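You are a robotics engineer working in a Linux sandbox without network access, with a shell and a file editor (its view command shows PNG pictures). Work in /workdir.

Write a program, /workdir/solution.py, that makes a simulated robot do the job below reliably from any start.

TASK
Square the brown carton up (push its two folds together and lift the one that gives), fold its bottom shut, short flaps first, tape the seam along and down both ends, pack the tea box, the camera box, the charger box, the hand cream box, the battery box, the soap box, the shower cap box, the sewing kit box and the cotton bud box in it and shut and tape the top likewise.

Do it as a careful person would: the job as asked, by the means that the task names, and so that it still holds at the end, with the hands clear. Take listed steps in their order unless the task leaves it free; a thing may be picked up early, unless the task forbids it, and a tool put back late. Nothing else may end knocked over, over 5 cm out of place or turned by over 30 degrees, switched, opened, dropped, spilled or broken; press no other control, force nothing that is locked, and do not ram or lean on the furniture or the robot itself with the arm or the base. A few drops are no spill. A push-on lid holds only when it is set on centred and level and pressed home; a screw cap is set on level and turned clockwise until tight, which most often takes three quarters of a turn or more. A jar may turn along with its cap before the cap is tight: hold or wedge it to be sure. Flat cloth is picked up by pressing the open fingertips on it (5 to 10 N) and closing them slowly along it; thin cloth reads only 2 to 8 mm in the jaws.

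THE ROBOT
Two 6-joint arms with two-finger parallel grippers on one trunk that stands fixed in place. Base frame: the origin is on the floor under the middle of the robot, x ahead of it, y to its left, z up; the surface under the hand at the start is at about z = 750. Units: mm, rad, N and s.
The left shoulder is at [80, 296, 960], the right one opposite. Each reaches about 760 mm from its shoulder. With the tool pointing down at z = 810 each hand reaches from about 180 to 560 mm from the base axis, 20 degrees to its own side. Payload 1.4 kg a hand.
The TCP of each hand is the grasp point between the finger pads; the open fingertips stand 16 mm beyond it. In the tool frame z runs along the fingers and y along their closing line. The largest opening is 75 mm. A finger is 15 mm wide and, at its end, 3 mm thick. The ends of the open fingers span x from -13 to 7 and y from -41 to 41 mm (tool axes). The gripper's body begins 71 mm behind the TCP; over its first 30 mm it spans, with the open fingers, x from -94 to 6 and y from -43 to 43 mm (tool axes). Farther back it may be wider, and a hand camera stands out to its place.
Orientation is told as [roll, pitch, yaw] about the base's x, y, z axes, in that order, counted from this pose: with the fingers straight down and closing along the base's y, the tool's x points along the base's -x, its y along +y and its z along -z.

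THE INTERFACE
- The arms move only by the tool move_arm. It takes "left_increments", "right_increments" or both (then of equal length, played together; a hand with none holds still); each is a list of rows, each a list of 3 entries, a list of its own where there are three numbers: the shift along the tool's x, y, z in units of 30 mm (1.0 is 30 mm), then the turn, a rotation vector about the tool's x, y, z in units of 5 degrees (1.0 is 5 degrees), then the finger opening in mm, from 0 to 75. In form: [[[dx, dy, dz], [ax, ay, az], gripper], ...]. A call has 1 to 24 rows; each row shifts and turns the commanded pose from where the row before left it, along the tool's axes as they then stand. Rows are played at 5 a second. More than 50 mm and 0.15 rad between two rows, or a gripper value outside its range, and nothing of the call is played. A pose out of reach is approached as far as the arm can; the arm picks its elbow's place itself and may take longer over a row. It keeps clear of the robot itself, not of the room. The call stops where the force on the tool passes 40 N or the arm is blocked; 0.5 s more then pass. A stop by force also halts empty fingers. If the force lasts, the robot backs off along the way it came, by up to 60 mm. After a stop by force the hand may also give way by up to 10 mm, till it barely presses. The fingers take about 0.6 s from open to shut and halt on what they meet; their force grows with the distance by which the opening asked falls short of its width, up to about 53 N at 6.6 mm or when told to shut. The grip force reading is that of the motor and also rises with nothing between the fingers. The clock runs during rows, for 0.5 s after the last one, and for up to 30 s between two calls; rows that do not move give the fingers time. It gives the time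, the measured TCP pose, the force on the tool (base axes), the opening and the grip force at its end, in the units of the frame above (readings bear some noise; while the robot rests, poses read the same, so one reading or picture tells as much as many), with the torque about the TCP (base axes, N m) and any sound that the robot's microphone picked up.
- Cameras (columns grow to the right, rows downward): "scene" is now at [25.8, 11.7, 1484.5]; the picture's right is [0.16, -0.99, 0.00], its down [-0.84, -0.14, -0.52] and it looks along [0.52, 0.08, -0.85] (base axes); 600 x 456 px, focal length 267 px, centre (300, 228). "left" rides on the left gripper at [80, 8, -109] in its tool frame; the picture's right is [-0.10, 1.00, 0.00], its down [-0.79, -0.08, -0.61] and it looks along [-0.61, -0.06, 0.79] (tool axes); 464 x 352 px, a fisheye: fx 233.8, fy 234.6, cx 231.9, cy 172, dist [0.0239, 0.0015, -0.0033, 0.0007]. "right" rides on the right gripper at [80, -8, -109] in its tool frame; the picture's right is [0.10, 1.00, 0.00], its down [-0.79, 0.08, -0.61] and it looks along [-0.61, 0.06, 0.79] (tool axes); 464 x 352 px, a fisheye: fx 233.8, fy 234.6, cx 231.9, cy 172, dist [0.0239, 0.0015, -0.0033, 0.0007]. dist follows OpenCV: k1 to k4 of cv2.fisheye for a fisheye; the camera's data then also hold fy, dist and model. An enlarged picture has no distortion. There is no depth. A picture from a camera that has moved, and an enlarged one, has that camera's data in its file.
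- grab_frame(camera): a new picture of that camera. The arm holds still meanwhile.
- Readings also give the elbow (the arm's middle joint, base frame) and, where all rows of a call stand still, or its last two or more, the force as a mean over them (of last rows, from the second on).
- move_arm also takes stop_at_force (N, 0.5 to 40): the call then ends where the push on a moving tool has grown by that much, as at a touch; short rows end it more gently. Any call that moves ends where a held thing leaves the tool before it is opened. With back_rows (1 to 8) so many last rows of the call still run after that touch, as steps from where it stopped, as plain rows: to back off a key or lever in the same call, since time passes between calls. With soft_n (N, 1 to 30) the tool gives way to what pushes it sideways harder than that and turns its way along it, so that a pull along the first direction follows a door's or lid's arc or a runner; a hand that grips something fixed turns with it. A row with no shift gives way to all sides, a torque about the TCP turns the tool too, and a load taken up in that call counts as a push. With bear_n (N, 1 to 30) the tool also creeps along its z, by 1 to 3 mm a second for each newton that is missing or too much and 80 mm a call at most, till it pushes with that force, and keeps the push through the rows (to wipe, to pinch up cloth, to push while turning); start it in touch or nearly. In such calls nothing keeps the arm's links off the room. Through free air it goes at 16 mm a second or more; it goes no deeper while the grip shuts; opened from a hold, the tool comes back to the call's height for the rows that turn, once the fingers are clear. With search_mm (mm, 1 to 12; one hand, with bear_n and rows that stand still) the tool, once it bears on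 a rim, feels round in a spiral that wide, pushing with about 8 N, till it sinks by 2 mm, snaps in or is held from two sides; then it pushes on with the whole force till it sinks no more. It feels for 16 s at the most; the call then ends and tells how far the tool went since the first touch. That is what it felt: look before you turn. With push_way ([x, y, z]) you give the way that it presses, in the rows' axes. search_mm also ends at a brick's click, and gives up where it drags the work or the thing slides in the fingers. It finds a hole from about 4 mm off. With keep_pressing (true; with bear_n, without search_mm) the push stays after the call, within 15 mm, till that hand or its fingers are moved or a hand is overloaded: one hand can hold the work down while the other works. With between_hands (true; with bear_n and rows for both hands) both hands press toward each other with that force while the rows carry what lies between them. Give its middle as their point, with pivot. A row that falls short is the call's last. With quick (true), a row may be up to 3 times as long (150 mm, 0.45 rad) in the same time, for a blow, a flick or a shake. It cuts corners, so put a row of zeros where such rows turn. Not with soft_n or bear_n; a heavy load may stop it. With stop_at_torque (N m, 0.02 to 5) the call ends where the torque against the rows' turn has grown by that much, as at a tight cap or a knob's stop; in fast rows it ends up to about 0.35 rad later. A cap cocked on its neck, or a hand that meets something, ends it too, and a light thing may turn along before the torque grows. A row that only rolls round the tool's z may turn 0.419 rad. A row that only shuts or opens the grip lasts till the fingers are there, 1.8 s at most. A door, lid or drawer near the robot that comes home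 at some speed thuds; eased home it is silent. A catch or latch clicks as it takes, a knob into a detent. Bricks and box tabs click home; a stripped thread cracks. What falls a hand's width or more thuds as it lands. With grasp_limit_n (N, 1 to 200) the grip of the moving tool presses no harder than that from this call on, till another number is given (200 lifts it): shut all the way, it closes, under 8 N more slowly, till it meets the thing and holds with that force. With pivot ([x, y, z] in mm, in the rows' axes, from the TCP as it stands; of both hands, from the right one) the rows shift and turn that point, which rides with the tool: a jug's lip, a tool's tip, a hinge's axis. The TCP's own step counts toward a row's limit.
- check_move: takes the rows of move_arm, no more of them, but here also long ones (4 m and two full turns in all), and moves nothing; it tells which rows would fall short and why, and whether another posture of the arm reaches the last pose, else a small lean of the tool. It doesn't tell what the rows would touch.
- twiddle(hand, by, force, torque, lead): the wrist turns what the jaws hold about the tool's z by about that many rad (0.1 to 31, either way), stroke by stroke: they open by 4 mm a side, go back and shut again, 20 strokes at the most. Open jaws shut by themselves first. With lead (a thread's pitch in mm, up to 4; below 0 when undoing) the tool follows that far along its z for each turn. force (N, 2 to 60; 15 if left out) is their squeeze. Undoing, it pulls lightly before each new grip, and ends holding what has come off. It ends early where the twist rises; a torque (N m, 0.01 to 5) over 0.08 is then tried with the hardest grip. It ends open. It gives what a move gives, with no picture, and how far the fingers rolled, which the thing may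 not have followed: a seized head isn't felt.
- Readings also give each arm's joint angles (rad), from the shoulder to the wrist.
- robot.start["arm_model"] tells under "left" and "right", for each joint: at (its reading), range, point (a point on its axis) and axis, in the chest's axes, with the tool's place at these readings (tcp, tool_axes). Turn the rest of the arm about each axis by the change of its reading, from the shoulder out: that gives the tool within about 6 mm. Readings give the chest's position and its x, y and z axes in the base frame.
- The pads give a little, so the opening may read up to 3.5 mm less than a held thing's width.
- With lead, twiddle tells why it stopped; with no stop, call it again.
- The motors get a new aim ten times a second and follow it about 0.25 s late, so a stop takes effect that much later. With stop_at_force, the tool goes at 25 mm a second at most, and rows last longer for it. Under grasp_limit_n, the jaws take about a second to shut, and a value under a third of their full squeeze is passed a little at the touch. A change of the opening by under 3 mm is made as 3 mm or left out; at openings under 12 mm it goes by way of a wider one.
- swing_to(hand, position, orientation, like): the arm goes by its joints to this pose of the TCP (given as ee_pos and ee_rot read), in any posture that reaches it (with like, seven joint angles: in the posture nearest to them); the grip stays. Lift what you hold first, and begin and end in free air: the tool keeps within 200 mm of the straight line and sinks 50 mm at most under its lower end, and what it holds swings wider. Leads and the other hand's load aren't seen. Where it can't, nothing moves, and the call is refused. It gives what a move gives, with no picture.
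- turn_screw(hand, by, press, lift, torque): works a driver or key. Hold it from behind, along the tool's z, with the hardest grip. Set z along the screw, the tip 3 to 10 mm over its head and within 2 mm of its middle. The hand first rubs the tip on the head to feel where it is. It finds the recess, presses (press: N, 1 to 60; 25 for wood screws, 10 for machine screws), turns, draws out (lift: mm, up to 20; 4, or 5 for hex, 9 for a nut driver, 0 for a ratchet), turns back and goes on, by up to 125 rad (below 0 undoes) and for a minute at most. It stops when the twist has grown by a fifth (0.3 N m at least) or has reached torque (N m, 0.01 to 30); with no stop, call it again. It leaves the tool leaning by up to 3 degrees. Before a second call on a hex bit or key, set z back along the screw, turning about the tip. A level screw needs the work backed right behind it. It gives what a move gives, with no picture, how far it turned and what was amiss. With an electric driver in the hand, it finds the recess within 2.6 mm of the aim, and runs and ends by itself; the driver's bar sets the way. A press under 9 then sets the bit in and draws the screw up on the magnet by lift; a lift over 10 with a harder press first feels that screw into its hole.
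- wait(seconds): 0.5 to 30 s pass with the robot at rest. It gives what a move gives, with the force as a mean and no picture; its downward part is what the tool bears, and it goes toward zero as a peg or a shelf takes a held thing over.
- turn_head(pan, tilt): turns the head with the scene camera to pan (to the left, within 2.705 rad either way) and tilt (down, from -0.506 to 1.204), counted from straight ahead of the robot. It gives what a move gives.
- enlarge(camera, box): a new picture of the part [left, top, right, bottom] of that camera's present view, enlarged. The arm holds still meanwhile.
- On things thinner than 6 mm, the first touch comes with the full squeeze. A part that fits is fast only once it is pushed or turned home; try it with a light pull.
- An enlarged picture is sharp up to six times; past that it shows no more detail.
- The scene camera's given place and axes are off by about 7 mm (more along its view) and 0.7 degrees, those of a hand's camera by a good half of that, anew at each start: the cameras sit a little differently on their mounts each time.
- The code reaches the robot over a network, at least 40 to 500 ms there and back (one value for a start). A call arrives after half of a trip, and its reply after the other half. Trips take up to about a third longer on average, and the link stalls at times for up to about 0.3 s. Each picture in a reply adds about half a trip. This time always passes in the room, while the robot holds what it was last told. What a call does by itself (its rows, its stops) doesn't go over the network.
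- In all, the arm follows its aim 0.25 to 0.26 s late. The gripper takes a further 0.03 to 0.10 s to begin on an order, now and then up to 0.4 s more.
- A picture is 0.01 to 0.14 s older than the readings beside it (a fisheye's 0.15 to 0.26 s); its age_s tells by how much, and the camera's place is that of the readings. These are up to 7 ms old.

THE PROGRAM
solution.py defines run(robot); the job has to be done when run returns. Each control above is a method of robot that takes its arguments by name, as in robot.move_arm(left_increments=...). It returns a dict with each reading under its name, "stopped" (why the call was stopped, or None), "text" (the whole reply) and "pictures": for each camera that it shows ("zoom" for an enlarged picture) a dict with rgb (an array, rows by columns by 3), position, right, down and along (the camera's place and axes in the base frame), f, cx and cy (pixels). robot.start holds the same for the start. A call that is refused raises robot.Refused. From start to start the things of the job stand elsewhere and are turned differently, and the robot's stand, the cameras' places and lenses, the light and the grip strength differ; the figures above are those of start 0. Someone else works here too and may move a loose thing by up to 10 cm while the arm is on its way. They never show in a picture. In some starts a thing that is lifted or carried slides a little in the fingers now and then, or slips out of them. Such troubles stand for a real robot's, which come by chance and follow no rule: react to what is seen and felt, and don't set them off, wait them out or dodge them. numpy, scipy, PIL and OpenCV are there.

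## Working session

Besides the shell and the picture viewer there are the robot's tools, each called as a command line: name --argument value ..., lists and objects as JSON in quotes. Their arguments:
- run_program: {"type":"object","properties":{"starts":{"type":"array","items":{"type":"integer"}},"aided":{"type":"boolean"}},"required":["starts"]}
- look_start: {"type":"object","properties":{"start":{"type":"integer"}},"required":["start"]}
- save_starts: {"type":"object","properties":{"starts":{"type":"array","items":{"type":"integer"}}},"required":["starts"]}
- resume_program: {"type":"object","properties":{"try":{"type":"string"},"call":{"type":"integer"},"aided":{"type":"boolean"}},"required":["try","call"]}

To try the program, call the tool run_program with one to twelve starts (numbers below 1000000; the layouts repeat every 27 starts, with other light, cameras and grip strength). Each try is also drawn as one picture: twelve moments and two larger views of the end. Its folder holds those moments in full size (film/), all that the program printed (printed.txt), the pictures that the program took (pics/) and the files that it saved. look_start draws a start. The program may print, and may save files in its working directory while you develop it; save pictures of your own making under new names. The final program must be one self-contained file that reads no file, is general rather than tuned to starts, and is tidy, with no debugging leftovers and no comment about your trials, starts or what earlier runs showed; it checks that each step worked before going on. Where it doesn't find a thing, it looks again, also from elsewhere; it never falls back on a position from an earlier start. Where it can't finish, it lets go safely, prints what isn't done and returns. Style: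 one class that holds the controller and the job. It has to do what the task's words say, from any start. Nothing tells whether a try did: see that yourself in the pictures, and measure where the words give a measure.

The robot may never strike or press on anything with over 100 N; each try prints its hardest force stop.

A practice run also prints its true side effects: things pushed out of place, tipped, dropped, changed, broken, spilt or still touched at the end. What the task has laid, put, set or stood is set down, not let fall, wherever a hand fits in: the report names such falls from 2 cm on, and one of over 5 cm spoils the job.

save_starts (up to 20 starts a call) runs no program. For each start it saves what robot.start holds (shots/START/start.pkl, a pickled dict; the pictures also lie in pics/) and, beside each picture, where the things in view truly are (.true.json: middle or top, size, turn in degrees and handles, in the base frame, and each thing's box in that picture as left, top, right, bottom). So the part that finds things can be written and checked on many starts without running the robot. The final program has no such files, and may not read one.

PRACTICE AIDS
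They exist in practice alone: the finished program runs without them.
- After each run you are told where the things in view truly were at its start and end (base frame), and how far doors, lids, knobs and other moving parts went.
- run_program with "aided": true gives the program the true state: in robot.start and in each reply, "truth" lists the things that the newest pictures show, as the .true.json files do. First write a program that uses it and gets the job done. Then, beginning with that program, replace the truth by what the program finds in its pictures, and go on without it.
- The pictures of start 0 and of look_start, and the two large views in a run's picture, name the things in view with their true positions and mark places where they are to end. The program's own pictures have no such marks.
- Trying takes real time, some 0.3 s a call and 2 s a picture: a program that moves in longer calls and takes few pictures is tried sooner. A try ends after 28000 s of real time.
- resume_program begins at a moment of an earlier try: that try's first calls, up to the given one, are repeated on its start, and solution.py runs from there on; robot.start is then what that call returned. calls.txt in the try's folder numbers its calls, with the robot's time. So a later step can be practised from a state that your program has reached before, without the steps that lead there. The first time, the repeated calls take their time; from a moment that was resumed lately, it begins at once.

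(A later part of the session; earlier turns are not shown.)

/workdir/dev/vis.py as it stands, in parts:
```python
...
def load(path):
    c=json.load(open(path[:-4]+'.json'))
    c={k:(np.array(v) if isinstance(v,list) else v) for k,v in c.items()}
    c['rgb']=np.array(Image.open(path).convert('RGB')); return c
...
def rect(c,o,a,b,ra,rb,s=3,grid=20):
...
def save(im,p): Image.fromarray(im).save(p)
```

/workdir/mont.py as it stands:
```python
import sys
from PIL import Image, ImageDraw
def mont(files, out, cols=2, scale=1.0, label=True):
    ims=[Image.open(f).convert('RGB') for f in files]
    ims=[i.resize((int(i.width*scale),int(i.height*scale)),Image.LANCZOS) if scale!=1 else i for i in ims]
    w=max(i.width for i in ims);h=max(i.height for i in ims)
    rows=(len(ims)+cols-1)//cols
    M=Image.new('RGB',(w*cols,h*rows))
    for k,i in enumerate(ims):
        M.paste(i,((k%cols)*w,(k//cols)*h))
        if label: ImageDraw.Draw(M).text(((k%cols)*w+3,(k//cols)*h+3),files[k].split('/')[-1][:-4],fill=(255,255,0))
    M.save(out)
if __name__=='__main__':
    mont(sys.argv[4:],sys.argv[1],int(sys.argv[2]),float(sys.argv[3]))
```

```bash
cd /workdir; cat dev/sq.py; echo ------; cat runs/025_start1/src_e1.py; echo -----; cat dev/gun.py
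```

```text
def edge(P,u,v,h,lean,o,x,z,F,W=-10,k=.35):
    e=np.radians(lean); d=u if h=='left' else -u
    y=d*np.cos(e)+Z*np.sin(e); R=axes(d*np.sin(e)-Z*np.cos(e)+k*v,y*(-1 if h=='left' else 1))
    lead=P(x,W,z+(6+o)*np.sin(e)); pt=R.T@(y*(3+o/2))+V(0,0,17)
    return loaded(h,(lead-R@pt,R),(F,pt))+(o,)
def sq(h,C,u,beta,phi,F=0,half=122,cam=-1,o=50):
    d=u if h=='left' else -u; v=np.cross(Z,u); p=np.radians(phi); c=[]
    for b in np.radians(np.arange(beta[0],beta[1]+1,2)):
        w=v*np.cos(p)-Z*np.sin(p); z=d*np.cos(b)+w*np.sin(b); x=cam*(d*np.sin(b)-w*np.cos(b))
        R=np.c_[x,np.cross(z,x),z]; c.append((C-d*half-19*z,R))
    best=max(c,key=lambda w:min(.25,ik(h,*w)[1]))
    return loaded(h,best,(F*d,V(0,0,17)))+(o,)
def both(*a,**k): return {h:sq(h,*a,**k) for h in('left','right')}
def seq(L): return {h:[w[h] for w in L] for h in L[0]}
def turn(s,C0,u,C1,p0,p1,b=(33,41),F=7,lift=70):
    s.joint(**both(C0+V(0,0,100),u,(45,65),(p0+45)/2,half=180))
    s.go(**both(C0,u,(41,50),p0,half=155))
    s.go(step=10,**both(C0,u,b,p0,F))
    s.show('left'); s.show('right'); s.pic(); s.ang()
    L=[]
    for k in np.linspace(0,1,9)[1:]:
        L.append(both(C0+(C1-C0)*k+Z*lift*np.sin(np.pi*k)**.6,u,b,p0+(p1-p0)*np.clip(k*1.25-.125,0,1),F))
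    for w in L:
        s.go(step=10,**w); s.show('left'); s.show('right'); s.zo(C0,100); s.ang()
    s.go(step=10,**both(C1,u,b,p1,half=150)); s.pic(); s.ang()
def cframe(c,yaw,phi):
    """squared carton: frame (origin = middle of the far edge on the table), axes u, v(tube, toward far end), w(front->back wall)"""
    y=np.radians(yaw); p=np.radians(phi); v0=V(np.cos(y),np.sin(y),0); u=np.cross(v0,Z)
    return V(c[0],c[1],750),u,v0*np.cos(p)-Z*np.sin(p),v0*np.sin(p)+Z*np.cos(p)
def pinch(E,yaw,phi,p0,sh=77,h=92,depth=30,dz=0,out=0):
    O,u,v,w=cframe(E,yaw,phi); a=np.radians(sh); t=u*np.cos(a)+w*np.sin(a); n=np.cross(v,t)
    p=O+u*122+t*h+w*4-v*(270-depth+out)+Z*dz; b=np.radians(p0)
    z=v*np.cos(b)-t*np.sin(b); return p,axes(z,-n)
def sframe(s):
    """standing carton: centre at hinge height of the short flaps on top, u (right), v (away)"""
    t=s.T['brown carton']; y=np.radians(t['yaw']); u=V(np.cos(y),np.sin(y),0); v=np.cross(Z,u)
    if v[0]<0: u,v=-u,-v
    c=V(*t['centre'])+v*86+Z*46.6
    return c,u,v,lambda a,b,h: c+a*u+b*v+h*Z
def aim(h,p,z0,x0,fw=None,m=.1):
    """fingertip at p, tool along z0 tilted away from the arm's base as little as reach allows"""
    r=unit((p-V(60,300 if h=='left' else -300,0))*V(1,1,0)) if fw is None else fw
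    for k in np.arange(0,3,.03):
        z=unit(unit(z0)+k*r); x=unit(x0-z*(z@x0)); w=tip(p,np.c_[x,np.cross(z,x),z])
        if ik(h,*w)[1]>m: return w
    raise RuntimeError(f'no aim {h} {p}')
_g=np.radians(np.arange(-72,73,6.)); GRID=np.stack(np.meshgrid(_g,_g,_g),-1).reshape(-1,3); GRID=GRID[np.linalg.norm(GRID,axis=1)<1.3]; GROT=Rot.from_rotvec(GRID).as_matrix()
def reach(h,W,w=(1,1,1),m=.1,pt=V(0,0,17)):
    """W: [(point, R)]; least turn (in tool axes, weights w) of all R so that all are in reach"""
    M=np.min([ik(h,p-(R@GROT)@pt,R@GROT)[1] for p,R in W],0)
    k=np.argmin(np.linalg.norm(GRID*w,axis=1)+20*np.maximum(m-M,0)); print('reach',h,np.degrees(GRID[k]),round(M[k],2))
    return [(p-R@GROT[k]@pt,R@GROT[k]) for p,R in W]
def zx(z,x): z=unit(z); x=unit(x-z*(z@x)); return np.c_[x,np.cross(z,x),z]
def zs(s,c,w=130):
    s.zo(c,w); T=dict(s.T); s.ang(); s.T=T
    for t in s.T.values(): t.pop('now',0)
rad=np.radians; sn=lambda a:np.sin(rad(a)); cs=lambda a:np.cos(rad(a)); H=('left','right')
class K:
    """standing carton seen from above; origin at the middle, level of the short flaps' hinges"""
    def __init__(k,s): k.s=s
    def set(k,c,yaw): k.c=np.array(c,float); k.v=V(cs(yaw),sn(yaw),0); k.u=np.cross(k.v,Z)
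    def look(k,show=1):
        s=k.s
        if show: s.show('left'); s.show('right')
        zs(s,k.c); c,k.u,k.v,_=sframe(s); k.c=c
    def P(k,a,b,z): return k.c+a*k.u+b*k.v+z*Z
    def T(k,h,p,z,x,o=0,w=(1,1,1)): return reach(h,[(p,zx(z,x))],w,.04)[0]+(o,)
    def Ls(k,a,b,z,l=45,o=0): return k.T('left',k.P(a,b,z),k.u*sn(l)-Z*cs(l),-k.u,o)
    def Ro(k,a,b,z,l=45,o=0): return k.T('right',k.P(a,b,z),-k.u*sn(l)-Z*cs(l),k.u,o)
    def Rs(k,a,b,z,l=30): return k.T('right',k.P(a,b,z),-k.u*sn(l)-Z*cs(l),-k.u)
    def Lb(k,be,dz=0,a=-80):
        d=unit(k.u+k.v)*cs(25)-Z*sn(25); return k.T('left',k.P(a,84-88*sn(be),4+88*cs(be)+dz)+35*d,d,-Z)
    def Rf(k,a,b,z,l=0): return k.T('right',k.P(a,b,z),k.v*sn(l)-Z*cs(l),-k.v)
def Lp(k,be,out=0,o=0,r=62,p=20,sg=1):
    t=Z*cs(be)-sg*k.v*sn(be); z=k.u*cs(p)-t*sn(p); return k.P(-108,84*sg,4)+r*t-out*z,zx(z,-t),o
K.Lp=Lp
def press(h,w,F): return loaded(h,w[:2],(-F*Z,V(0,0,17)))+(w[2],)
------
def run(robot):
    s=B(robot,(19,8))
    s.go(right=(s.cmd['right'][0]+V(0,-20,50),),left=(s.cmd['left'][0]+V(0,10,50),))
    s.pic(); O,u,v,P=frame(s)
    L=lambda x,z,F,l=40: edge(P,u,v,'left',l,0,x,z,F); Rr=lambda x,z,F,l=37: edge(P,u,v,'right',l,10,x,z,F)
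    s.go(left=L(-135,25,0*Z),right=Rr(305,25,0*Z))
    s.go(step=8,left=L(-128,0,-7*Z),right=Rr(300,0,-3*Z))
    s.go(step=10,left=L(-120,0,-7*Z+13*u),right=Rr(290,0,-2*Z-14*u)); s.show('left'); s.show('right')
    def arc(th,F,r=170,f=0):
        t=np.radians(th); w=u*np.cos(t)+Z*np.sin(t)
        return Rr(120+r*np.cos(t),r*np.sin(t)-6,-F*w+f*np.cross(w,v)*1,37-th*.1)
    print(np.cross(u,v))
    for th,F in ((14,17),(30,14),(55,8),(80,6),(98,6)):
        t=np.radians(th)
        s.go(step=10,right=arc(th,F),left=L(-120,0,-7*Z+max(F*np.cos(t),0)*u,40+th*.1))
        s.show('right')
        if th>14: s.zo(P(60,0,70),110); s.ang()
    s.ck()
    s.go(left=[L(-200,60,0*Z,50),L(-280,150,0*Z,40)])
    for th in (115,135):
        s.go(step=10,right=arc(th,7)); s.show('right'); s.zo(P(0,0,70),110); s.ang()
    s.ck()
    s.go(step=10,right=[arc(th,3) for th in (120,105,90)]); s.zo(P(0,0,70),110); s.ang()
    s.go(step=10,right=(s.cmd['right'][0]+V(0,-90,40),)); s.zo(P(0,0,70),110); s.ang()
    s.wait(8); s.zo(P(0,0,70),110); s.ang(); s.ck()
-----
TG=axes(V(0,0,-1),V(0,-1,0))
ROLLER=V(187,-33,0)
def gpose(roller,trav,lean):
    trav=np.radians(trav)
    d=V(np.cos(trav),np.sin(trav),0); l=np.radians(lean)
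    a=-V(0,0,1)*np.cos(l)-d*np.sin(l); b=-d*np.cos(l)+V(0,0,1)*np.sin(l)
    G=np.c_[a,b,np.cross(a,b)]
    return roller-G@ROLLER,G@TG
GW=(V(0,0,5.0),V(54,-15,0))
def gcmd(roller,trav,lean,F=(0,0,0)): return loaded('right',gpose(np.asarray(roller,float),trav,lean),GW,(F,TG.T@ROLLER))
def groller(s): p,R=s.pose('right'); return p+R@TG.T@ROLLER
def gst(s,k,tag,c=None,w=55):
    z=s.zo(k.P(90,0,0) if c is None else c,w); g=s.T.get('blue tape gun'); r=groller(s)-k.c
    print(tag,'roller(read)',V(r@k.u,r@k.v,r[2]),'F',s.r['right_wrist_force'],g and [g[i] for i in('centre','handles','tilt')],s.heard); s.ang(); s.heard=[]
def gc(k,a,z,l,Fu=0,Fz=0,b=0,t=0,yw=0):
    r=k.P(a,b,z); p,R=gpose(r,np.degrees(np.arctan2(-k.u[1],-k.u[0]))+yw,l); Q=rv(k.u*np.radians(t))
    return loaded('right',(r+Q@(p-r),Q@R),GW,(k.u*Fu+Z*Fz,TG.T@ROLLER))
def gline(s,k,t):
    r=groller(s)-k.c; ax=s.pose('right')[1][:,2]; print(t,V(r@k.u,r@k.v,r[2]),'axis up %.1f yaw %.1f'%(np.degrees(ax[2]),np.degrees(-ax@k.u)),s.r['right_wrist_force'],[h[7:] for h in s.heard]); s.heard=[]
```

View /workdir/start0/pics/000_scene.png

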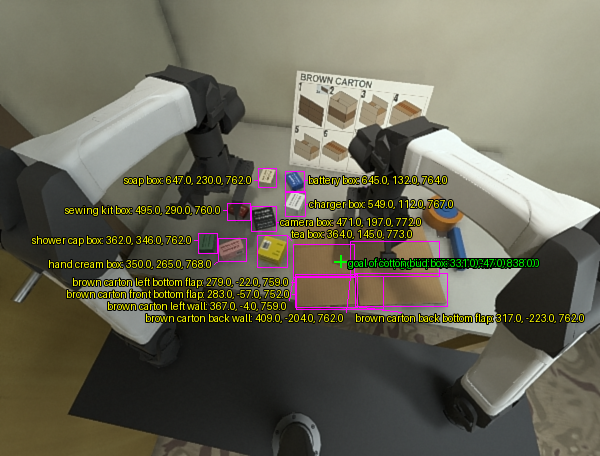

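```bash
cd /workdir; for n in 037 038 040 043 044 047 048 052 057; do echo "#### $n"; cat runs/${n}_start1/src_e1.py; done; echo; cat dev/vis.py; cat tmp/an.py | head -30
```

```text
#### 037
def run(robot):
    s=B(robot,(35,63)); H=('left','right')
    s.T['brown carton']=dict(centre=[321,-66,886],yaw=-77,tilt=90)
    c,u,v,P=sframe(s); rad=np.radians
    s.go(left=(s.cmd['left'][0]+V(0,60,60),))
    for h,sg,m in (('right',1,V(434,-182,932)),('left',-1,None)):
        if m is None: m=V(*s.T['brown carton left wall']['centre'][:2],932) if 'brown carton left wall' in s.T else V(381,55,932)
        n=V(0,-sg,0)
        def S(a,z,l): return reach(h,[(m-n*a+Z*z,zx(-n*np.sin(rad(l))-Z*np.cos(rad(l)),n))],(1,1.5,2),.04)[0]+(0,)
        s.joint(**{h:S(-90,120,30)}); s.fine(**{h:S(-35,75,0)}); s.ck()
        for w in ((-15,60,-10),(10,48,-10),(32,28,-10),(45,0,0),(42,-25,0),(42,-50,0)):
            s.go(step=10,**{h:S(*w)}); s.show(h); s.zo(c,130); s.ang()
        s.go(step=10,**{h:[S(42,10,0),S(20,90,20),S(-120,130,40)]}); s.zo(c,130); print({k:t['centre'] for k,t in s.T.items() if 'wall' in k}); T=dict(s.T); s.ang(); s.T=T; s.ck()
#### 038
def run(robot):
    s=B(robot,(37,100)); H=('left','right'); rad=np.radians
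    M={'left':V(395,39,932),'right':V(459,-196,932)}; c=(M['left']+M['right'])/2; u=unit(M['right']-M['left'])
    def S(h,a,z,l=45):
        n=u if h=='right' else -u
        return reach(h,[(M[h]-n*a+Z*z,zx(-n*np.sin(rad(l))-Z*np.cos(rad(l)),n))],(1,1,1),.04)[0]+(0,)
    two=lambda *a:{h:S(h,*a) for h in H}
    s.joint(**two(-80,110)); s.fine(**two(-8,55)); s.ck()
    for w in ((45,45),(62,15),(64,-12),(58,-38),(48,-65,42)):
        s.go(step=10,**two(*w)); s.show('left'); s.show('right'); zs(s,c)
    s.ck()
    s.go(step=15,**seq([two(50,10),two(10,70),two(-100,120)])); zs(s,c); s.ck()
#### 040
def run(robot):
    s=B(robot,(38,114)); H=('left','right'); rad=np.radians
    M={'left':V(395,39,932),'right':V(459,-196,932)}; c=(M['left']+M['right'])/2; u=unit(M['right']-M['left'])
    def S(h,a,z,l=45):
        n=u if h=='right' else -u
        return reach(h,[(M[h]-n*a+Z*z,zx(-n*np.sin(rad(l))-Z*np.cos(rad(l)),n))],(1,1,1),.04)[0]+(0,)
    two=lambda *a:{h:S(h,*a) for h in H}
    for n in (0,1,4):
        s.go(step=15,**seq([two(58,-38),two(48,-78,40)])) if n else s.go(**two(48,-78,40)); zs(s,c)
        for _ in range(n): s.wait(30)
        s.go(step=15,**seq([two(50,10),two(45,45)])); zs(s,c); s.wait(10); zs(s,c); s.ck()
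        if n<4: s.go(**two(60,10))
#### 043
def run(robot):
    s=B(robot,(38,116)); k=K(s); k.set((430,-79,932),15); Ls,Rs,Lb,Rf=k.Ls,k.Rs,k.Lb,k.Rf
    s.joint(left=Ls(-220,30,130),right=Rs(100,-30,160,36)); s.go(right=Rs(-55,-30,120,36)); s.fine(right=Rs(-55,-30,60,36)); k.look(); s.ck()
    s.go(step=10,right=Rs(-55,-30,-2,36)); k.look(); s.ck()
    s.joint(left=Lb(0,50)); s.fine(left=Lb(0,15)); k.look(); s.ck()
    s.go(step=10,left=[Lb(be,-8) for be in (0,15,30,45)]); k.look(); s.ck()
    s.go(right=[Rs(-45,-35,60,36),Rs(20,-40,140,36),Rs(120,-100,150,36)]); k.look(); s.ck()
#### 044
def run(robot):
    s=B(robot,(43,126)); k=K(s); k.set((430,-79,932),15); Ls,Rs,Lp,Rf=k.Ls,k.Rs,k.Lp,k.Rf
    s.go(step=10,right=Rs(-55,-30,-16,36))
    s.joint(left=Lp(0,70,45)); s.fine(left=Lp(0,40,45)); s.fine(left=Lp(0,0,45)); k.look(); s.go(left=Lp(0)); k.look(); s.ck()
    s.go(step=10,left=[Lp(be) for be in (10,20,30,40,50)]); k.look(); s.ck()
    s.go(right=[Rs(-45,-35,60,36),Rs(20,-40,140,36),Rs(60,-120,150,36)]); k.look()
    s.go(step=10,left=[Lp(be) for be in (60,70)]); k.look(); s.ck()
    s.joint(right=Rf(0,-121,120)); s.fine(right=Rf(0,-121,78)); k.look()
    s.go(step=10,right=[Rf(0,-101,62),Rf(0,-76,50),Rf(0,-54,32)]); k.look(); s.ck()
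#### 047
def run(robot):
    s=B(robot,(44,140)); k=K(s); k.set((423,-82,932),16); Ls,Rs,Lp,Ro=k.Ls,k.Rs,k.Lp,k.Ro
    PR=lambda b,z,F,o=0: press('right',Ro(65,b,z,30,o),F)
    s.joint(right=Ro(90,20,130,30)); s.fine(right=Ro(65,25,55,30)); k.look()
    s.go(step=10,left=Lp(78),right=PR(25,20,3)); s.go(left=[Lp(78,0,12),Lp(78,50,12)]); s.go(right=PR(25,6,10)); k.look(); s.ck()
    s.go(left=[Lp(40,70,45),Lp(0,60,45,sg=-1)]); s.fine(left=Lp(0,40,45,sg=-1)); s.fine(left=Lp(0,0,45,sg=-1)); s.go(left=Lp(0,sg=-1)); k.look(); s.ck()
    s.go(step=10,left=[Lp(be,sg=-1) for be in range(10,83,12)]); k.look(); s.ck()
    s.go(step=10,right=[PR(25,40,2),PR(0,40,2,50)]); k.look()
    s.go(step=10,right=PR(0,20,8,50)); s.go(left=[Lp(80,0,12,sg=-1),Lp(80,50,12,sg=-1)]); s.go(right=PR(0,6,15,50)); k.look(); s.ck()
    s.go(left=[Ls(-190,0,60,40,50)]); s.fine(left=Ls(-80,0,40,40,50)); s.go(step=10,left=press('left',Ls(-80,0,6,40,50),14)); k.look(); s.ck()
    s.go(right=[Ro(65,0,40,30,50),Ro(160,-40,120,30,50)]); k.look(); s.ck()
#### 048
def run(robot):
    s=B(robot,(47,158)); k=K(s); k.set((417,-83,932),18); Ls,Rs,Lp,Ro=k.Ls,k.Rs,k.Lp,k.Ro
    PR=lambda b,z,F,o=0: press('right',Ro(65,b,z,30,o),F)
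    s.go(step=15,right=[PR(35,80,0),PR(0,80,0,75)]); k.look()
    s.go(step=10,right=[PR(0,50,1,75),PR(0,22,7,60)]); k.look(); s.go(left=[Lp(80,0,12,sg=-1),Lp(80,50,12,sg=-1)]); s.go(right=PR(0,8,15,50)); k.look(); s.ck()
    s.go(left=[Ls(-190,0,60,30,50)]); s.fine(left=Ls(-80,0,40,30,50)); s.go(step=10,left=press('left',Ls(-80,0,8,30,50),14)); k.look(); s.ck()
    s.go(right=[Ro(65,0,40,30,50),Ro(160,-40,120,30,50)]); k.look(); s.ck()
#### 052
def run(robot):
    s=B(robot,(48,172)); k=K(s); k.set((413,-82,932),17)
    s.joint(right=(V(400,-520,1000),deg(0,-15,-40),60)); g=s.T['blue tape gun']
    y=np.radians(g['yaw']); h=np.array(g['handles'][0])+48*V(np.cos(y),np.sin(y),0); R=deg(0,0,g['yaw']-180)
    s.joint(right=(h+V(0,0,90),R)); s.fine(right=(h+V(0,0,60),R))
    s.go(right=s.by('right',(0,0,-60)),step=10); s.go(right=(None,None,0),opts=dict(grasp_limit_n=200)); s.show('right'); s.pic('right'); print(s.r['right_gripper_force'])
    s.go(right=s.by('right',(0,0,130)),step=15); s.pic('right'); s.truth('gun')
    G=lambda a,z,l,Fu=0,Fz=0,b=0: gcmd(k.P(a,b,z),107,l,k.u*Fu+Z*Fz)
    s.joint(right=[(V(420,-520,1080),deg(0,-50,-10)@rv(V(0,0,1.3))),G(260,0,12)]); s.note(robot.turn_head(pan=-0.2,tilt=1.0)); s.go(right=G(170,-40,12)); s.pic(); s.pic('right'); s.truth('gun'); s.show('right'); print(groller(s),k.P(170,0,-40)); s.ck()
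#### 057
def run(robot):
    s=B(robot,(52,189)); k=K(s); k.set((413,-82,932),17)
    def G(a,z,l,Fu=0,Fz=0,b=13): return gc(k,a,z,l,Fu,Fz,b,3)
    s.go(step=8,right=[G(160,-68,12,b=4),G(152,-68,12,b=4)]); gline(s,k,'pre')
    for F in (0,1,2,3,4): s.go(right=G(146,-68,12,-F,b=4)); gline(s,k,F)
    s.go(step=8,right=[G(144,-20,12,-4,1,b=4)]); gline(s,k,'wall')
    s.go(step=8,right=[G(144,5,12,-4,1,b=6),G(140,20,12,-3,-2),G(130,24,12,-1,-6)]); gline(s,k,'edge')
    s.go(step=8,right=[G(50,24,12,-1,-8)]); gline(s,k,'top'); s.ck()
    s.go(left=[k.Ls(-80,0,30,30,50),k.Ls(-200,0,80,30,50)]); s.joint(left=lookpose('left',V(470,330,1000),k.P(-60,0,0)))
    for i in range(1,14):
        s.go(step=8,right=G(50-12*i,24,12,0,-8+i*.65)); gline(s,k,(i,round(8-i*.65,1)))
    s.go(step=20,right=[G(-104,60,12),G(-104,120,12),G(220,120,12)]); gline(s,k,'up')
    gst(s,k,'end',k.P(0,0,0),75); s.ck()

import numpy as np, json, cv2
from PIL import Image
def load(path):
    c=json.load(open(path[:-4]+'.json'))
    c={k:(np.array(v) if isinstance(v,list) else v) for k,v in c.items()}
    c['rgb']=np.array(Image.open(path).convert('RGB')); return c
def proj(c,P):
    d=np.asarray(P,float)-c['position']; x,y,z=d@c['right'],d@c['down'],d@c['along']
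    if 'dist' in c and c.get('model')=='fisheye':
        r=np.hypot(x,y)+1e-9; t=np.arctan2(r,z); k=c['dist']; td=t*(1+k[0]*t**2+k[1]*t**4+k[2]*t**6+k[3]*t**8)
        return np.stack([c['cx']+c['f']*td*x/r,c['cy']+c['fy']*td*y/r],-1)
    return np.stack([c['cx']+c['f']*x/z,c['cy']+c['f']*y/z],-1)
def ray(c,uv):
    uv=np.asarray(uv,float); x=(uv[...,0]-c['cx'])/c['f']; y=(uv[...,1]-c['cy'])/c.get('fy',c['f']); z=np.ones_like(x)
    if c.get('model')=='fisheye':
        td=np.hypot(x,y)+1e-9; t=td.copy(); k=c['dist']
        for _ in range(8): t=td/(1+k[0]*t**2+k[1]*t**4+k[2]*t**6+k[3]*t**8)
        x,y,z=x/td*np.sin(t),y/td*np.sin(t),np.cos(t)
    d=x[...,None]*c['right']+y[...,None]*c['down']+z[...,None]*c['along']
    return d/np.linalg.norm(d,axis=-1,keepdims=True)
def hit(c,uv,z):
    d=ray(c,uv); return c['position']+d*((z-c['position'][2])/d[...,2])[...,None]
def rect(c,o,a,b,ra,rb,s=3,grid=20):
    A=np.arange(ra[0],ra[1],1/s); B=np.arange(rb[1],rb[0],-1/s)
    P=np.asarray(o)+A[None,:,None]*np.asarray(a)+B[:,None,None]*np.asarray(b)
    uv=(proj(c,P)-.5).astype(np.float32)
    im=cv2.remap(c['rgb'],uv[...,0],uv[...,1],cv2.INTER_CUBIC)
    if grid:
        ov=im.copy()
        for g in range(int(np.ceil(ra[0]/grid))*grid,int(ra[1]),grid):
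            x=int((g-ra[0])*s); cv2.line(ov,(x,0),(x,im.shape[0]),(0,255,0),1); cv2.putText(im,str(g),(x+2,12),0,.35,(255,255,255)); cv2.putText(ov,str(g),(x+2,12),0,.35,(255,255,255))
        for g in range(int(np.ceil(rb[0]/grid))*grid,int(rb[1]),grid):
            y=int((rb[1]-g)*s); cv2.line(ov,(0,y),(im.shape[1],y),(0,255,0),1); cv2.putText(im,str(g),(2,y-2),0,.35,(255,255,255)); cv2.putText(ov,str(g),(2,y-2),0,.35,(255,255,255))
        im=cv2.addWeighted(im,.75,ov,.25,0)
    return im
def save(im,p): Image.fromarray(im).save(p)
import sys; sys.path.insert(0,'dev')
exec(open('dev/base.py').read())
from scipy.optimize import least_squares
np.set_printoptions(precision=2,suppress=True,linewidth=200)
CORN=np.array([(i,j,k) for i in(-.5,.5) for j in(-.5,.5) for k in(-.5,.5)])
def corners(t):
    sz=t['size'] if t['tilt']<45 else [t['size'][0],t['size'][2],t['size'][1]]
    return np.array(t['centre'])+(CORN*sz)@rv(Z*np.radians(t['yaw'])).T
def truecam(cam,truth):
    cam={k:np.array(v) if isinstance(v,list) else v for k,v in cam.items()}
    W,Hh=(464,352) if 'dist' in cam else (600,456)
    bs=[t for t in truth if t['name'].endswith(' box') and 'box' in t and t['box'][0]>2 and t['box'][1]>2 and t['box'][2]<W-2 and t['box'][3]<Hh-2]
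    if len(bs)<4: return
    def res(x):
        Q=rv(x[3:]/200); c=dict(cam,position=cam['position']+x[:3],**{k:Q@cam[k] for k in('right','down','along')})
        return np.concatenate([np.r_[u.min(0),u.max(0)]-t['box'] for t in bs for u in[proj(c,corners(t))]])
    r=least_squares(res,np.zeros(6),loss='soft_l1'); return r.x[:3],r.x[3:]/200,np.sqrt((r.fun**2).mean()),len(bs)
for st in(0,1,2):
    D=pickle.load(open(f'runs/058_start{st}/D.pkl','rb'))
    for h in('left','right'):
        d=[x for x in D if x['h']==h]; E=np.degrees([x['q']-x['qc'] for x in d]); dq=np.degrees([x['qc']-x['q0'] for x in d])
        out=[]
        for j in range(6):
            m=np.abs(dq[:,j])>4; A=np.c_[np.sign(dq[m,j]),np.ones(m.sum())]; c=np.linalg.lstsq(A,E[m,j],rcond=None)[0]; out.append(f'{c[0]:.2f}{c[1]:+.2f}±{(E[m,j]-A@c).std():.2f}')
        print(st,h,*out,'pos err rms',np.sqrt(np.mean([(x['pose'][0]-x['cmd'][0])**2 for x in d],0)),'fk',np.abs([fk(h,x['q'])[0]-x['pose'][0] for x in d]).max(0))
    for x in D:
        r=truecam(x['cam'],x['truth'] or [])
        if r is None: continue
        if x['h']=='scene': print('  scene',r[0],np.degrees(r[1]),round(r[2],2)); continue
        p,R=x['pose']; tcp=np.array(x['cam']['position'])+r[0]+rv(r[1])@(p-x['cam']['position'])-p
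```

```bash
cd /workdir; python3 -c "
import json,glob
for t in json.load(open('shots/1/pics/'+sorted(f for f in __import__('os').listdir('shots/1/pics') if 'scene.true' in f)[0])): print({k:v for k,v in t.items() if k!='box'})
" | cut -c1-260; ls shots/1/pics; cat dev/body.py; cat tmp/t3.py
```

```text
000_left.json
000_left.png
000_left.true.json
000_right.json
000_right.png
000_right.true.json
000_scene.json
000_scene.png
000_scene.true.json
def handpts(o=0):
    S=[]
    for sg in(-1,1):
        S+=[(0,sg*(o/2+1),13,4),(-5,sg*(o/2+3),0,9),(-14,sg*(o/2+5),-18,15),(-8,sg*(o/2+8),-40,15),(-40,sg*(o/2+6),-40,17)]
        S+=[(x,sg*25,-69,19) for x in(-12,-45,-79)]
    S+=[(-44,0,-105,32),(-44,0,-135,34),(20,0,-122,10),(50,0,-122,10),(88,0,-118,18),(-44,0,-170,40),(5,0,-175,40),(-88,0,-175,38)]
    return np.array(S,float)
GUN=np.array([(187,-33,z,13) for z in(-14,14)]+[(175,-6,0,6),(150,-25,12,20),(150,-25,-12,20)]+[(79+30*np.cos(a),29.5+30*np.sin(a),z,25) for a in np.arange(6)*np.pi/3 for z in(-4,4)]+[(x,0,0,16) for x in(-30,-60,-92)],float)
GUN[:,1]*=-1
def spheres(h,p,R,o=0,gun=False):
    q,m=ik(h,p,R); sg=1 if h=='left' else -1
    az=-sg*q[0]; r=V(np.cos(az),np.sin(az),0); e=q[1]+q[2]-A2
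    S0=V(60.2,300*sg,960.1)+20*r; E=S0+L1*(r*np.sin(q[1])+Z*np.cos(q[1])); W=E+L2*(r*np.sin(e)+Z*np.cos(e))
    f=q[1]+q[2]; d=r*np.sin(f)+Z*np.cos(f); E2=W-245*d
    A=[np.r_[S0+(E-S0)*t,45] for t in np.linspace(0,1,6)]+[np.r_[E2+(W-E2)*t,45-10*t] for t in np.linspace(0,1,7)]
    Hd=handpts(o)
    if gun: Hd=np.r_[Hd,GUN]
    return np.r_[np.array(A),np.c_[p+Hd[:,:3]@R.T,Hd[:,3]]]
def gap(A,Bb): return (np.linalg.norm(A[:,None,:3]-Bb[None,:,:3],axis=2)-A[:,None,3]-Bb[None,:,3]).min()
import sys; sys.path.insert(0,'dev')
for f in 'base gun sq body'.split(): exec(open(f'dev/{f}.py').read())
k=K(None)
def anchor(lean,dy):
    y=np.degrees(np.arctan2(k.v[1],k.v[0]))+90+dy
    W=[gpose(k.P(a,0,z),y,lean) for a,z in((-120,20),(-135,-45))]
    m=min(ik('right',*w)[1] for w in W)
    SR=np.concatenate([spheres('right',*w,22,True) for w in W])
    low=(SR[:,2]-SR[:,3]).min()-750
    res=[(-99,)]
    for a in(-90,-60,-20,20):
      for l in(15,30,45,60):
        for az in(-130,-110,-90,-70,-50):
          for ro in(-90,-45,0,45,90):
            z=V(sn(l)*cs(az),sn(l)*sn(az),-cs(l)); R=zx(z,-Z)@rv(Z*rad(ro)); p=k.P(a,62,7)-17*z
            if ik('left',p,R)[1]<.1: continue
            S=spheres('left',p,R); lo=S[14:][(S[14:,2]-S[14:,3])<k.c[2]+2]
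            if len(lo) and (np.abs((lo[:,:3]-k.c)@k.v)-lo[:,3]<90).any(): continue
            res.append((round(gap(S,SR)),a,l,az,ro))
    return f'm{m:.2f} low{low:.0f} {max(res)}'
for z in(932,851):
 for x,y in((390,-130),(440,-130),(400,-200),(440,-200)):
  for yaw in(12,22):
    k.set((x,y,z),yaw)
    print(z,x,y,yaw,*[f'| {l},{d}: '+anchor(l,d) for l,d in((52,0),(70,0),(88,0),(52,18),(70,18))])Traceback (most recent call last):
  File "<string>", line 3, in <module>
    for t in json.load(open('shots/1/pics/'+sorted(f for f in __import__('os').listdir('shots/1/pics') if 'scene.true' in f)[0])): print({k:v for k,v in t.items() if k!='box'})
                                                                                                                                                         ^^^^^^^
AttributeError: 'str' object has no attribute 'items'
```

```bash
cd /workdir; python3 -c "
import json
J=json.load(open('shots/1/pics/000_scene.true.json')); print(J.keys())
for k,v in J.items():
    if isinstance(v,list):
        for t in v: print(' ',{a:b for a,b in t.items() if a!='box'} if isinstance(t,dict) else t)
    else: print(k,v)
" | cut -c1-230; cat tmp/lay.py
```

```text
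dict_keys(['time_s', 'things'])
time_s 0.0
  {'name': 'brown carton', 'centre': [470.0, -60.0, 752.0], 'size': [240.0, 101.0, 4.0], 'yaw': -90.0, 'tilt': 0, 'foot_top_z': [750.0, 753.0]}
  {'name': 'tea box', 'centre': [409.0, 318.0, 773.0], 'size': [66.0, 46.0, 62.0], 'yaw': -147.0, 'tilt': 90, 'foot_top_z': [750.0, 796.0]}
  {'name': 'brown carton inside', 'top': [425.0, -60.0, 838.0], 'size': [228.0, 158.0], 'yaw': -90.0}
  {'name': 'camera box', 'centre': [517.0, 304.0, 772.0], 'size': [66.0, 50.0, 45.0], 'yaw': 94.0, 'tilt': 0, 'foot_top_z': [750.0, 795.0]}
  {'name': 'charger box', 'centre': [616.0, 211.0, 767.0], 'size': [64.0, 48.0, 34.0], 'yaw': -134.0, 'tilt': 0, 'foot_top_z': [750.0, 784.0]}
  {'name': 'hand cream box', 'centre': [540.0, 130.0, 768.0], 'size': [68.0, 36.0, 36.0], 'yaw': -87.0, 'tilt': 0, 'foot_top_z': [750.0, 786.0]}
  {'name': 'battery box', 'centre': [711.0, -104.0, 764.0], 'size': [60.0, 45.0, 28.0], 'yaw': -3.0, 'tilt': 0, 'foot_top_z': [750.0, 778.0]}
  {'name': 'soap box', 'centre': [449.0, 214.0, 762.0], 'size': [62.0, 44.0, 24.0], 'yaw': 11.0, 'tilt': 0, 'foot_top_z': [750.0, 774.0]}
  {'name': 'shower cap box', 'centre': [713.0, 95.0, 762.0], 'size': [56.0, 42.0, 24.0], 'yaw': -14.0, 'tilt': 0, 'foot_top_z': [750.0, 774.0]}
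  {'name': 'sewing kit box', 'centre': [340.0, 221.0, 760.0], 'size': [60.0, 40.0, 20.0], 'yaw': 140.0, 'tilt': 0, 'foot_top_z': [750.0, 770.0]}
  {'name': 'cotton bud box', 'centre': [660.0, -239.0, 761.0], 'size': [68.0, 40.0, 22.0], 'yaw': 65.0, 'tilt': 0, 'foot_top_z': [750.0, 772.0]}
  {'name': 'blue tape gun', 'centre': [488.0, -461.0, 779.0], 'size': [307.0, 125.0, 58.0], 'yaw': 2.0, 'tilt': 0, 'foot_top_z': [750.0, 808.0], 'handles': [[395.0, -482.0, 779.0]]}
  {'name': 'brown carton back bottom flap', 'centre': [376.0, -230.0, 762.0], 'handles': [[341.0, -269.0, 762.0]], 'moves': 'turns', 'axis': [0.0, -1.0, 0.0], 'pivot': [419.0, -230.0, 762.0], 'now': 0.0, 'shut_open': [90.0, 0.0]}
  {'name': 'brown carton left bottom flap', 'centre': [380.0, -25.0, 759.0], 'handles': [[345.0, -52.0, 760.0]], 'moves': 'turns', 'axis': [0.0, -1.0, 0.03], 'pivot': [423.0, -25.0, 759.0], 'now': 0.0, 'shut_open': [90.0, 0.0]}
  {'name': 'brown carton left wall', 'centre': [470.0, -25.0, 759.0], 'moves': 'turns', 'axis': [-1.0, 0.0, 0.0], 'pivot': [470.0, -110.0, 760.0], 'now': 2.0, 'shut_open': [90.0, 0.0]}
  {'name': 'brown carton front bottom flap', 'centre': [376.0, -60.0, 752.0], 'handles': [[341.0, -21.0, 752.0]], 'moves': 'turns', 'axis': [0.0, 1.0, 0.0], 'pivot': [419.0, -60.0, 752.0], 'now': 0.0, 'shut_open': [90.0, 0.0]}
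import json,glob,numpy as np,cv2
ims=[]
for s in range(14):
    T={}
    for f in glob.glob(f'shots/{s}/pics/*.true.json')+glob.glob(f'shots/{s+27}/pics/*.true.json'):
        t=json.load(open(f))
        for x in t['things']: T[x['name']]=x
    im=np.full((330,450,3),255,np.uint8); sc=.3
    px=lambda p:(int(225-p[1]*sc),int(320-p[0]*sc))
    for y,c in((300,(200,120,0)),(-300,(0,0,220))): cv2.circle(im,px((60,y)),int(490*sc),c,1)
    def box(c,l,w,yaw,col,th=-1):
        a=np.radians(yaw); u=np.array([np.cos(a),np.sin(a)]); v=np.array([-u[1],u[0]]); P=np.array([px(np.array(c[:2])+u*l/2*i+v*w/2*j) for i,j in((1,1),(1,-1),(-1,-1),(-1,1))])
        cv2.fillPoly(im,[P],col) if th<0 else cv2.polylines(im,[P],True,col,th)
    CC=[(375,-38,12),(470,-60,0),(500,-131,7),(456,-123,-12),(325,-192,-43),(520,-110,0),(481,-19,15),(377,15,-3),(442,-74,-10),(420,-10,0),(524,-111,-17),(410,-70,4),(389,-138,-5),(466,-101,4)][s]; c=dict(centre=CC[:2],yaw=CC[2]-90); a=np.radians(c['yaw']); u=np.array([np.cos(a),np.sin(a)]); v=np.array([-u[1],u[0]]); O=np.array(c['centre'][:2])
    box(O+85*u,410,271,c['yaw'],(120,160,200)); cv2.line(im,px(O-190*v-600*u),px(O-190*v+600*u),(0,0,0))
    rr=[]; g=None
    for n,t in T.items():
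        if n.endswith(' box'):
            sz=sorted(t['size']); box(t['centre'],sz[2],sz[1],t['yaw'],(0,150,0)); d=np.array(t['centre'][:2])-O
            rr.append((round(np.hypot(t['centre'][0]-60,t['centre'][1]-300)),round(np.hypot(t['centre'][0]-60,t['centre'][1]+300)),round(d@u),round(d@v)))
        elif 'gun' in n: box(t['centre'],307,125,t['yaw'],(255,0,0),2); d=np.array(t['centre'][:2])-O; g=(round(d@u),round(d@v),(t['yaw']-c['yaw']-90+180)%360-180); cv2.circle(im,px(t['handles'][0]),3,(255,0,0),-1)
        elif 'carton' not in n: print('other',t)
    print(s,g,sorted(rr))
    cv2.putText(im,str(s),(5,20),0,.7,(0,0,0)); ims.append(im)
ims+= [ims[0]*0]*2
cv2.imwrite('tmp/a.png',np.vstack([np.hstack(ims[i*4:i*4+4]) for i in range(4)]))
```

```bash
cd /workdir; python3 mont.py tmp/a.png 3 1.0 runs/057_start1/pics/*.png 2>&1 | tail -1; ls runs/057_start1/pics runs/057_start1/film; ls runs | tail -70 | tr '\n' ' '
```

```text
runs/057_start1/film:
00_248s.png
01_248s.png
02_262s.png
03_262s.png
04_262s.png
05_262s.png
06_276s.png
07_276s.png
08_276s.png
09_276s.png
10_283s.png
11_283s.png

runs/057_start1/pics:
242_right.json
242_right.png
270_zoom.json
270_zoom.png
002_start1 003_start0 005_start1 006_start1 007_start1 008_start1 009_start1 010_start1 011_start1 012_start1 013_start1 014_start1 015_start1 016_start1 017_start1 018_start1 019_start1 020_start1 021_start1 022_start1 023_start1 024_start1 025_start1 026_start1 027_start1 028_start1 029_start1 030_start1 031_start1 032_start1 033_start1 034_start1 035_start1 036_start1 037_start1 038_start1 039_start1 040_start1 041_start1 042_start1 043_start1 044_start1 045_start1 046_start1 047_start1 048_start1 049_start1 050_start1 051_start1 052_start1 053_start1 054_start1 055_start1 056_start1 057_start1 058_start0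 058_start1 058_start2 059_start1 060_start1 061_start1 
```

```bash
cd /workdir; cat > tmp/top.py <<'EOF'
import sys; sys.path.insert(0,'dev')
from vis import *
ims=[]
for s in range(14):
    c=load(f'shots/{s}/pics/000_scene.png')
    im=rect(c,(0,0,750),(0,-1,0),(1,0,0),(-650,750),(100,950),s=.3,grid=0)
    for x in(300,400,500,600,700): cv2.line(im,(0,int((950-x)*.3)),(8,int((950-x)*.3)),(255,0,0),1); cv2.putText(im,str(x),(9,int((950-x)*.3)+3),0,.3,(255,0,0))
    cv2.drawMarker(im,(int((650+100)*.3),int((950-420)*.3)),(255,0,0),cv2.MARKER_CROSS,10)
    cv2.putText(im,str(s),(390,20),0,.6,(255,0,0),2); ims.append(im)
ims+=[ims[0]*0]*2
save(np.vstack([np.hstack(ims[i*4:i*4+4]) for i in range(4)]),'tmp/a.png')
EOF
python3 tmp/top.py
```

```text
(no output)
```

View /workdir/tmp/a.png

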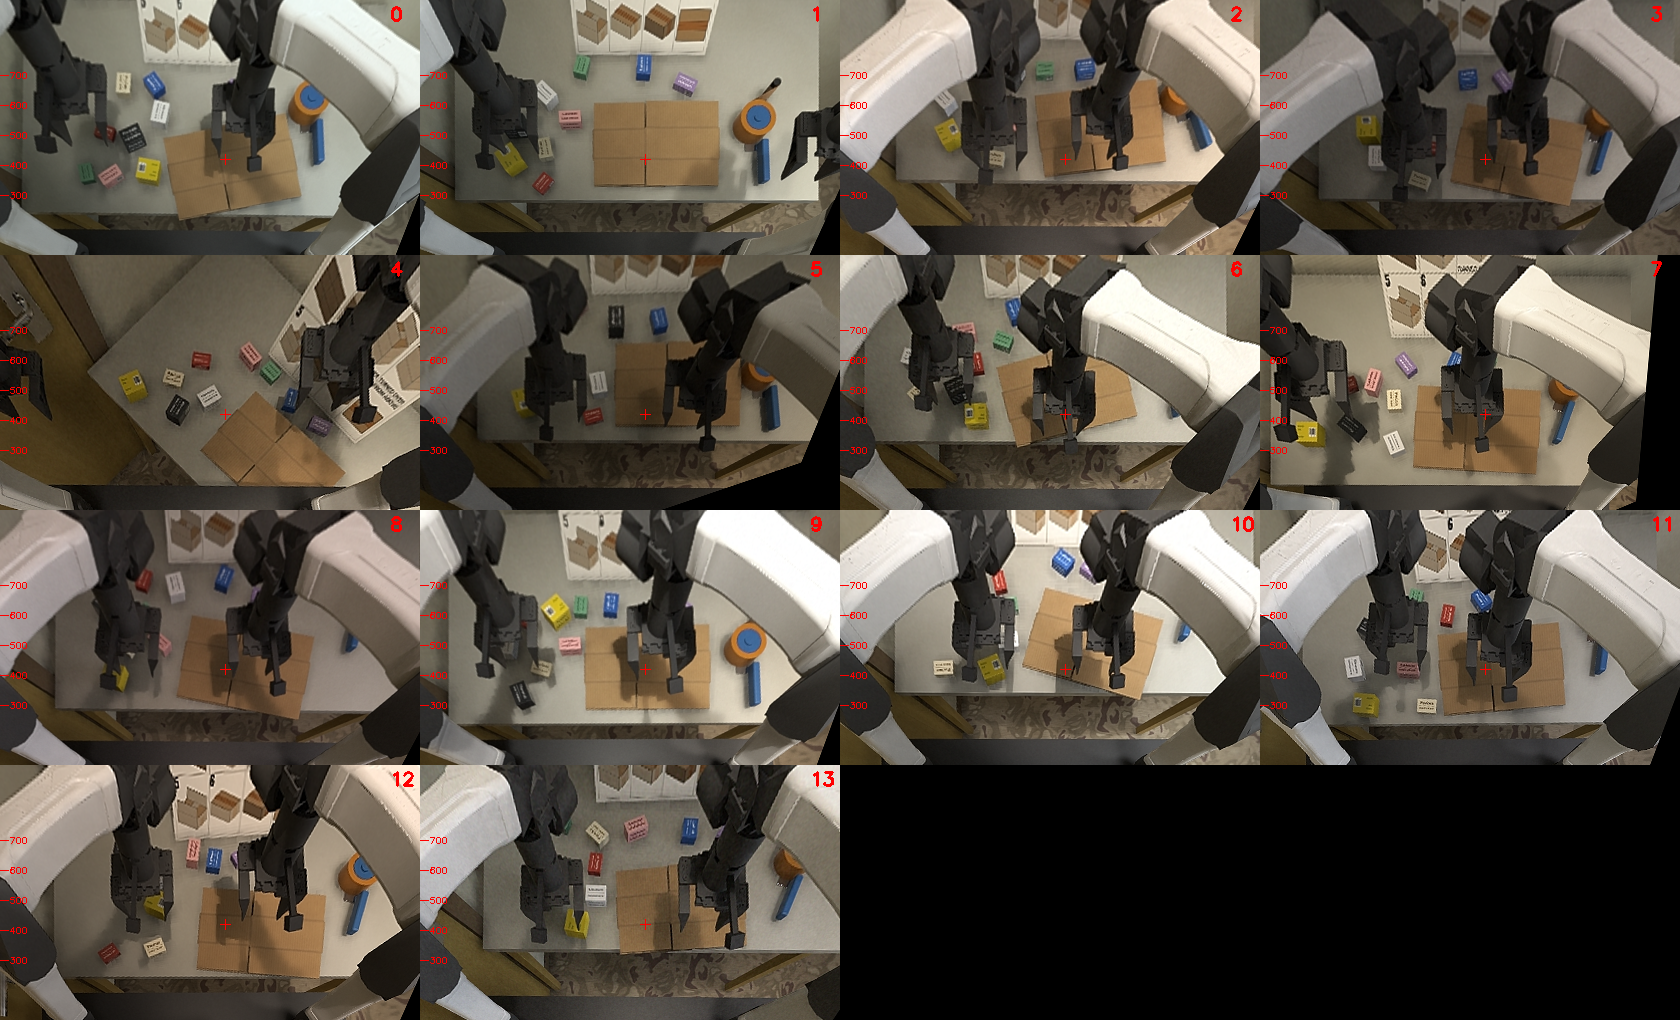

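```bash
cd /workdir; cat tmp/an2.py; python3 tmp/an2.py 2>&1 | cut -c1-200 | head -70; python3 - <<'EOF'
import pickle
D=pickle.load(open('/workdir/runs/058_start0/D.pkl','rb')); print(len(D), D[1].keys()); 
import collections; print(collections.Counter(x['h'] for x in D))
EOF
ls runs/058_start0/pics | head -8
```

```text
import sys; sys.path.insert(0,'dev')
exec(open('tmp/an.py').read().split('for st in')[0])
import cv2, vis
ims=[]
for st in(0,1,2):
    D=pickle.load(open(f'runs/058_start{st}/D.pkl','rb')); fs=sorted(glob.glob(f'runs/058_start{st}/pics/*left.png'))[1:]
    d=[x for x in D if x['h']=='left']
    for i in(1,4,7,10):
        c=vis.load(fs[i]); im=c['rgb'].copy()
        for t in d[i]['truth']:
            if t['name'].endswith(' box'):
                u=proj(c,corners(t)); cv2.polylines(im,[cv2.convexHull(u.astype(np.int32))],True,(255,0,255),1)
        u=proj(c,d[i]['pose'][0]+17*d[i]['pose'][1][:,2]); cv2.circle(im,tuple(u.astype(int)),2,(255,0,0),-1)
        ims.append(im)
vis.save(np.vstack([np.hstack(ims[i*4:i*4+4]) for i in range(3)]),'tmp/a.png')
50 dict_keys(['h', 'i', 'q0', 'qc', 'q', 'pose', 'cmd', 'cam', 'truth', 'F'])
Counter({'left': 22, 'right': 22, 'scene': 6})
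000_left.json
000_left.png
000_right.json
000_right.png
000_scene.json
000_scene.png
002_left.json
002_left.png
```

```bash
cd /workdir; cat runs/019_start1/src_e1.py | head -12; python3 - <<'EOF'
import pickle,glob
for r,c in((25,33),(35,63),(48,172),(54,218)):
    cmd,grip,mem,n,T=pickle.load(open(glob.glob(f'/workdir/runs/{r:03d}_*/ck_{c}.pkl')[0],'rb'))
    print(r,c)
    for k,t in T.items():
        if 'carton' in k or 'tape' in k: print('  ',{a:b for a,b in t.items() if a not in('shut_open','moves','foot_top_z','handles')})
EOF
```

```text
def frame(s):
    t=s.T['brown carton']; y=np.radians(t['yaw']); u=V(np.cos(y),np.sin(y),0); v=np.cross(Z,u)
    O=V(*t['centre'][:2],750)
    return O,u,v,lambda a,b,c: O+a*u+b*v+c*Z
def run(robot):
    s=B(robot)
    O,u,v,P=frame(s)
    RL=axes(u*np.sin(.4)-Z*np.cos(.4),-u)
    for k in range(3):
        g=s.T['blue tape gun']; y=np.radians(g['yaw']); h=np.array(g['handles'][0])+27*V(np.cos(y),np.sin(y),0)
        s.go(right=(h+V(0,0,70),deg(0,0,g['yaw']),60),left=tip(P(-132,0,80),RL)+(0,))
        s.go(right=(h+V(0,0,-7),),step=12)
25 33
   {'name': 'blue tape gun', 'centre': [439.0, -557.0, 779.0], 'size': [307.0, 125.0, 58.0], 'yaw': 37.0, 'tilt': 0}
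35 63
   {'name': 'blue tape gun', 'centre': [439.0, -557.0, 779.0], 'size': [307.0, 125.0, 58.0], 'yaw': 37.0, 'tilt': 0}
   {'name': 'brown carton', 'centre': [321.0, -66.0, 886.0], 'size': [240.0, 101.0, 4.0], 'yaw': -77.0, 'tilt': 90}
48 172
   {'name': 'blue tape gun', 'centre': [439.0, -557.0, 779.0], 'size': [307.0, 125.0, 58.0], 'yaw': 37.0, 'tilt': 0}
   {'name': 'brown carton', 'centre': [330.0, -107.0, 886.0], 'size': [240.0, 101.0, 4.0], 'yaw': -73.0, 'tilt': 90}
   {'name': 'brown carton inside', 'top': [413.0, -82.0, 931.0], 'size': [228.0, 158.0], 'yaw': -73.0}
   {'name': 'brown carton right bottom flap', 'centre': [438.0, -159.0, 933.0], 'axis': [-0.97, -0.25, 0.0], 'pivot': [449.0, -201.0, 933.0]}
   {'name': 'brown carton left bottom flap', 'centre': [389.0, -10.0, 933.0], 'axis': [0.97, 0.25, 0.0], 'pivot': [378.0, 32.0, 933.0]}
   {'name': 'brown carton right wall', 'centre': [462.0, -201.0, 886.0], 'axis': [0.0, 0.0, 1.0], 'pivot': [379.0, -217.0, 886.0]}
   {'name': 'brown carton left wall', 'centre': [378.0, 32.0, 886.0], 'axis': [0.0, 0.0, 1.0], 'pivot': [461.0, 52.0, 886.0]}
   {'name': 'brown carton front bottom flap', 'centre': [371.0, -94.0, 937.0], 'axis': [-0.29, 0.96, 0.0], 'pivot': [330.0, -107.0, 937.0]}
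   {'name': 'brown carton back bottom flap', 'centre': [456.0, -75.0, 937.0], 'axis': [0.29, -0.96, 0.0], 'pivot': [498.0, -62.0, 937.0]}
   {'name': 'brown carton right top flap', 'centre': [463.0, -200.0, 797.0], 'axis': [0.98, 0.21, 0.0], 'pivot': [463.0, -200.0, 840.0]}
   {'name': 'brown carton back wall', 'centre': [498.0, -62.0, 886.0], 'axis': [0.0, 0.0, 1.0], 'pivot': [531.0, -178.0, 886.0]}
54 218
   {'name': 'blue tape gun', 'centre': [369.0, 59.0, 1024.0], 'size': [307.0, 125.0, 58.0], 'yaw': -82.0, 'tilt': 87}
   {'name': 'brown carton', 'centre': [334.0, -126.0, 886.0], 'size': [240.0, 101.0, 4.0], 'yaw': -73.0, 'tilt': 90}
   {'name': 'brown carton inside', 'top': [418.0, -101.0, 931.0], 'size': [228.0, 158.0], 'yaw': -73.0}
   {'name': 'brown carton left bottom flap', 'centre': [394.0, -29.0, 933.0], 'axis': [0.97, 0.25, 0.0], 'pivot': [384.0, 13.0, 933.0], 'now': 90.0}
   {'name': 'brown carton left wall', 'centre': [384.0, 13.0, 886.0], 'axis': [0.0, 0.0, 1.0], 'pivot': [466.0, 32.0, 886.0], 'now': 87.8}
   {'name': 'brown carton left top flap', 'centre': [384.0, 13.0, 797.0], 'axis': [-0.97, -0.25, 0.0], 'pivot': [384.0, 13.0, 840.0], 'now': -0.0}
   {'name': 'brown carton front bottom flap', 'centre': [376.0, -113.0, 937.0], 'axis': [-0.29, 0.96, 0.0], 'pivot': [334.0, -126.0, 937.0], 'now': 90.3}
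```

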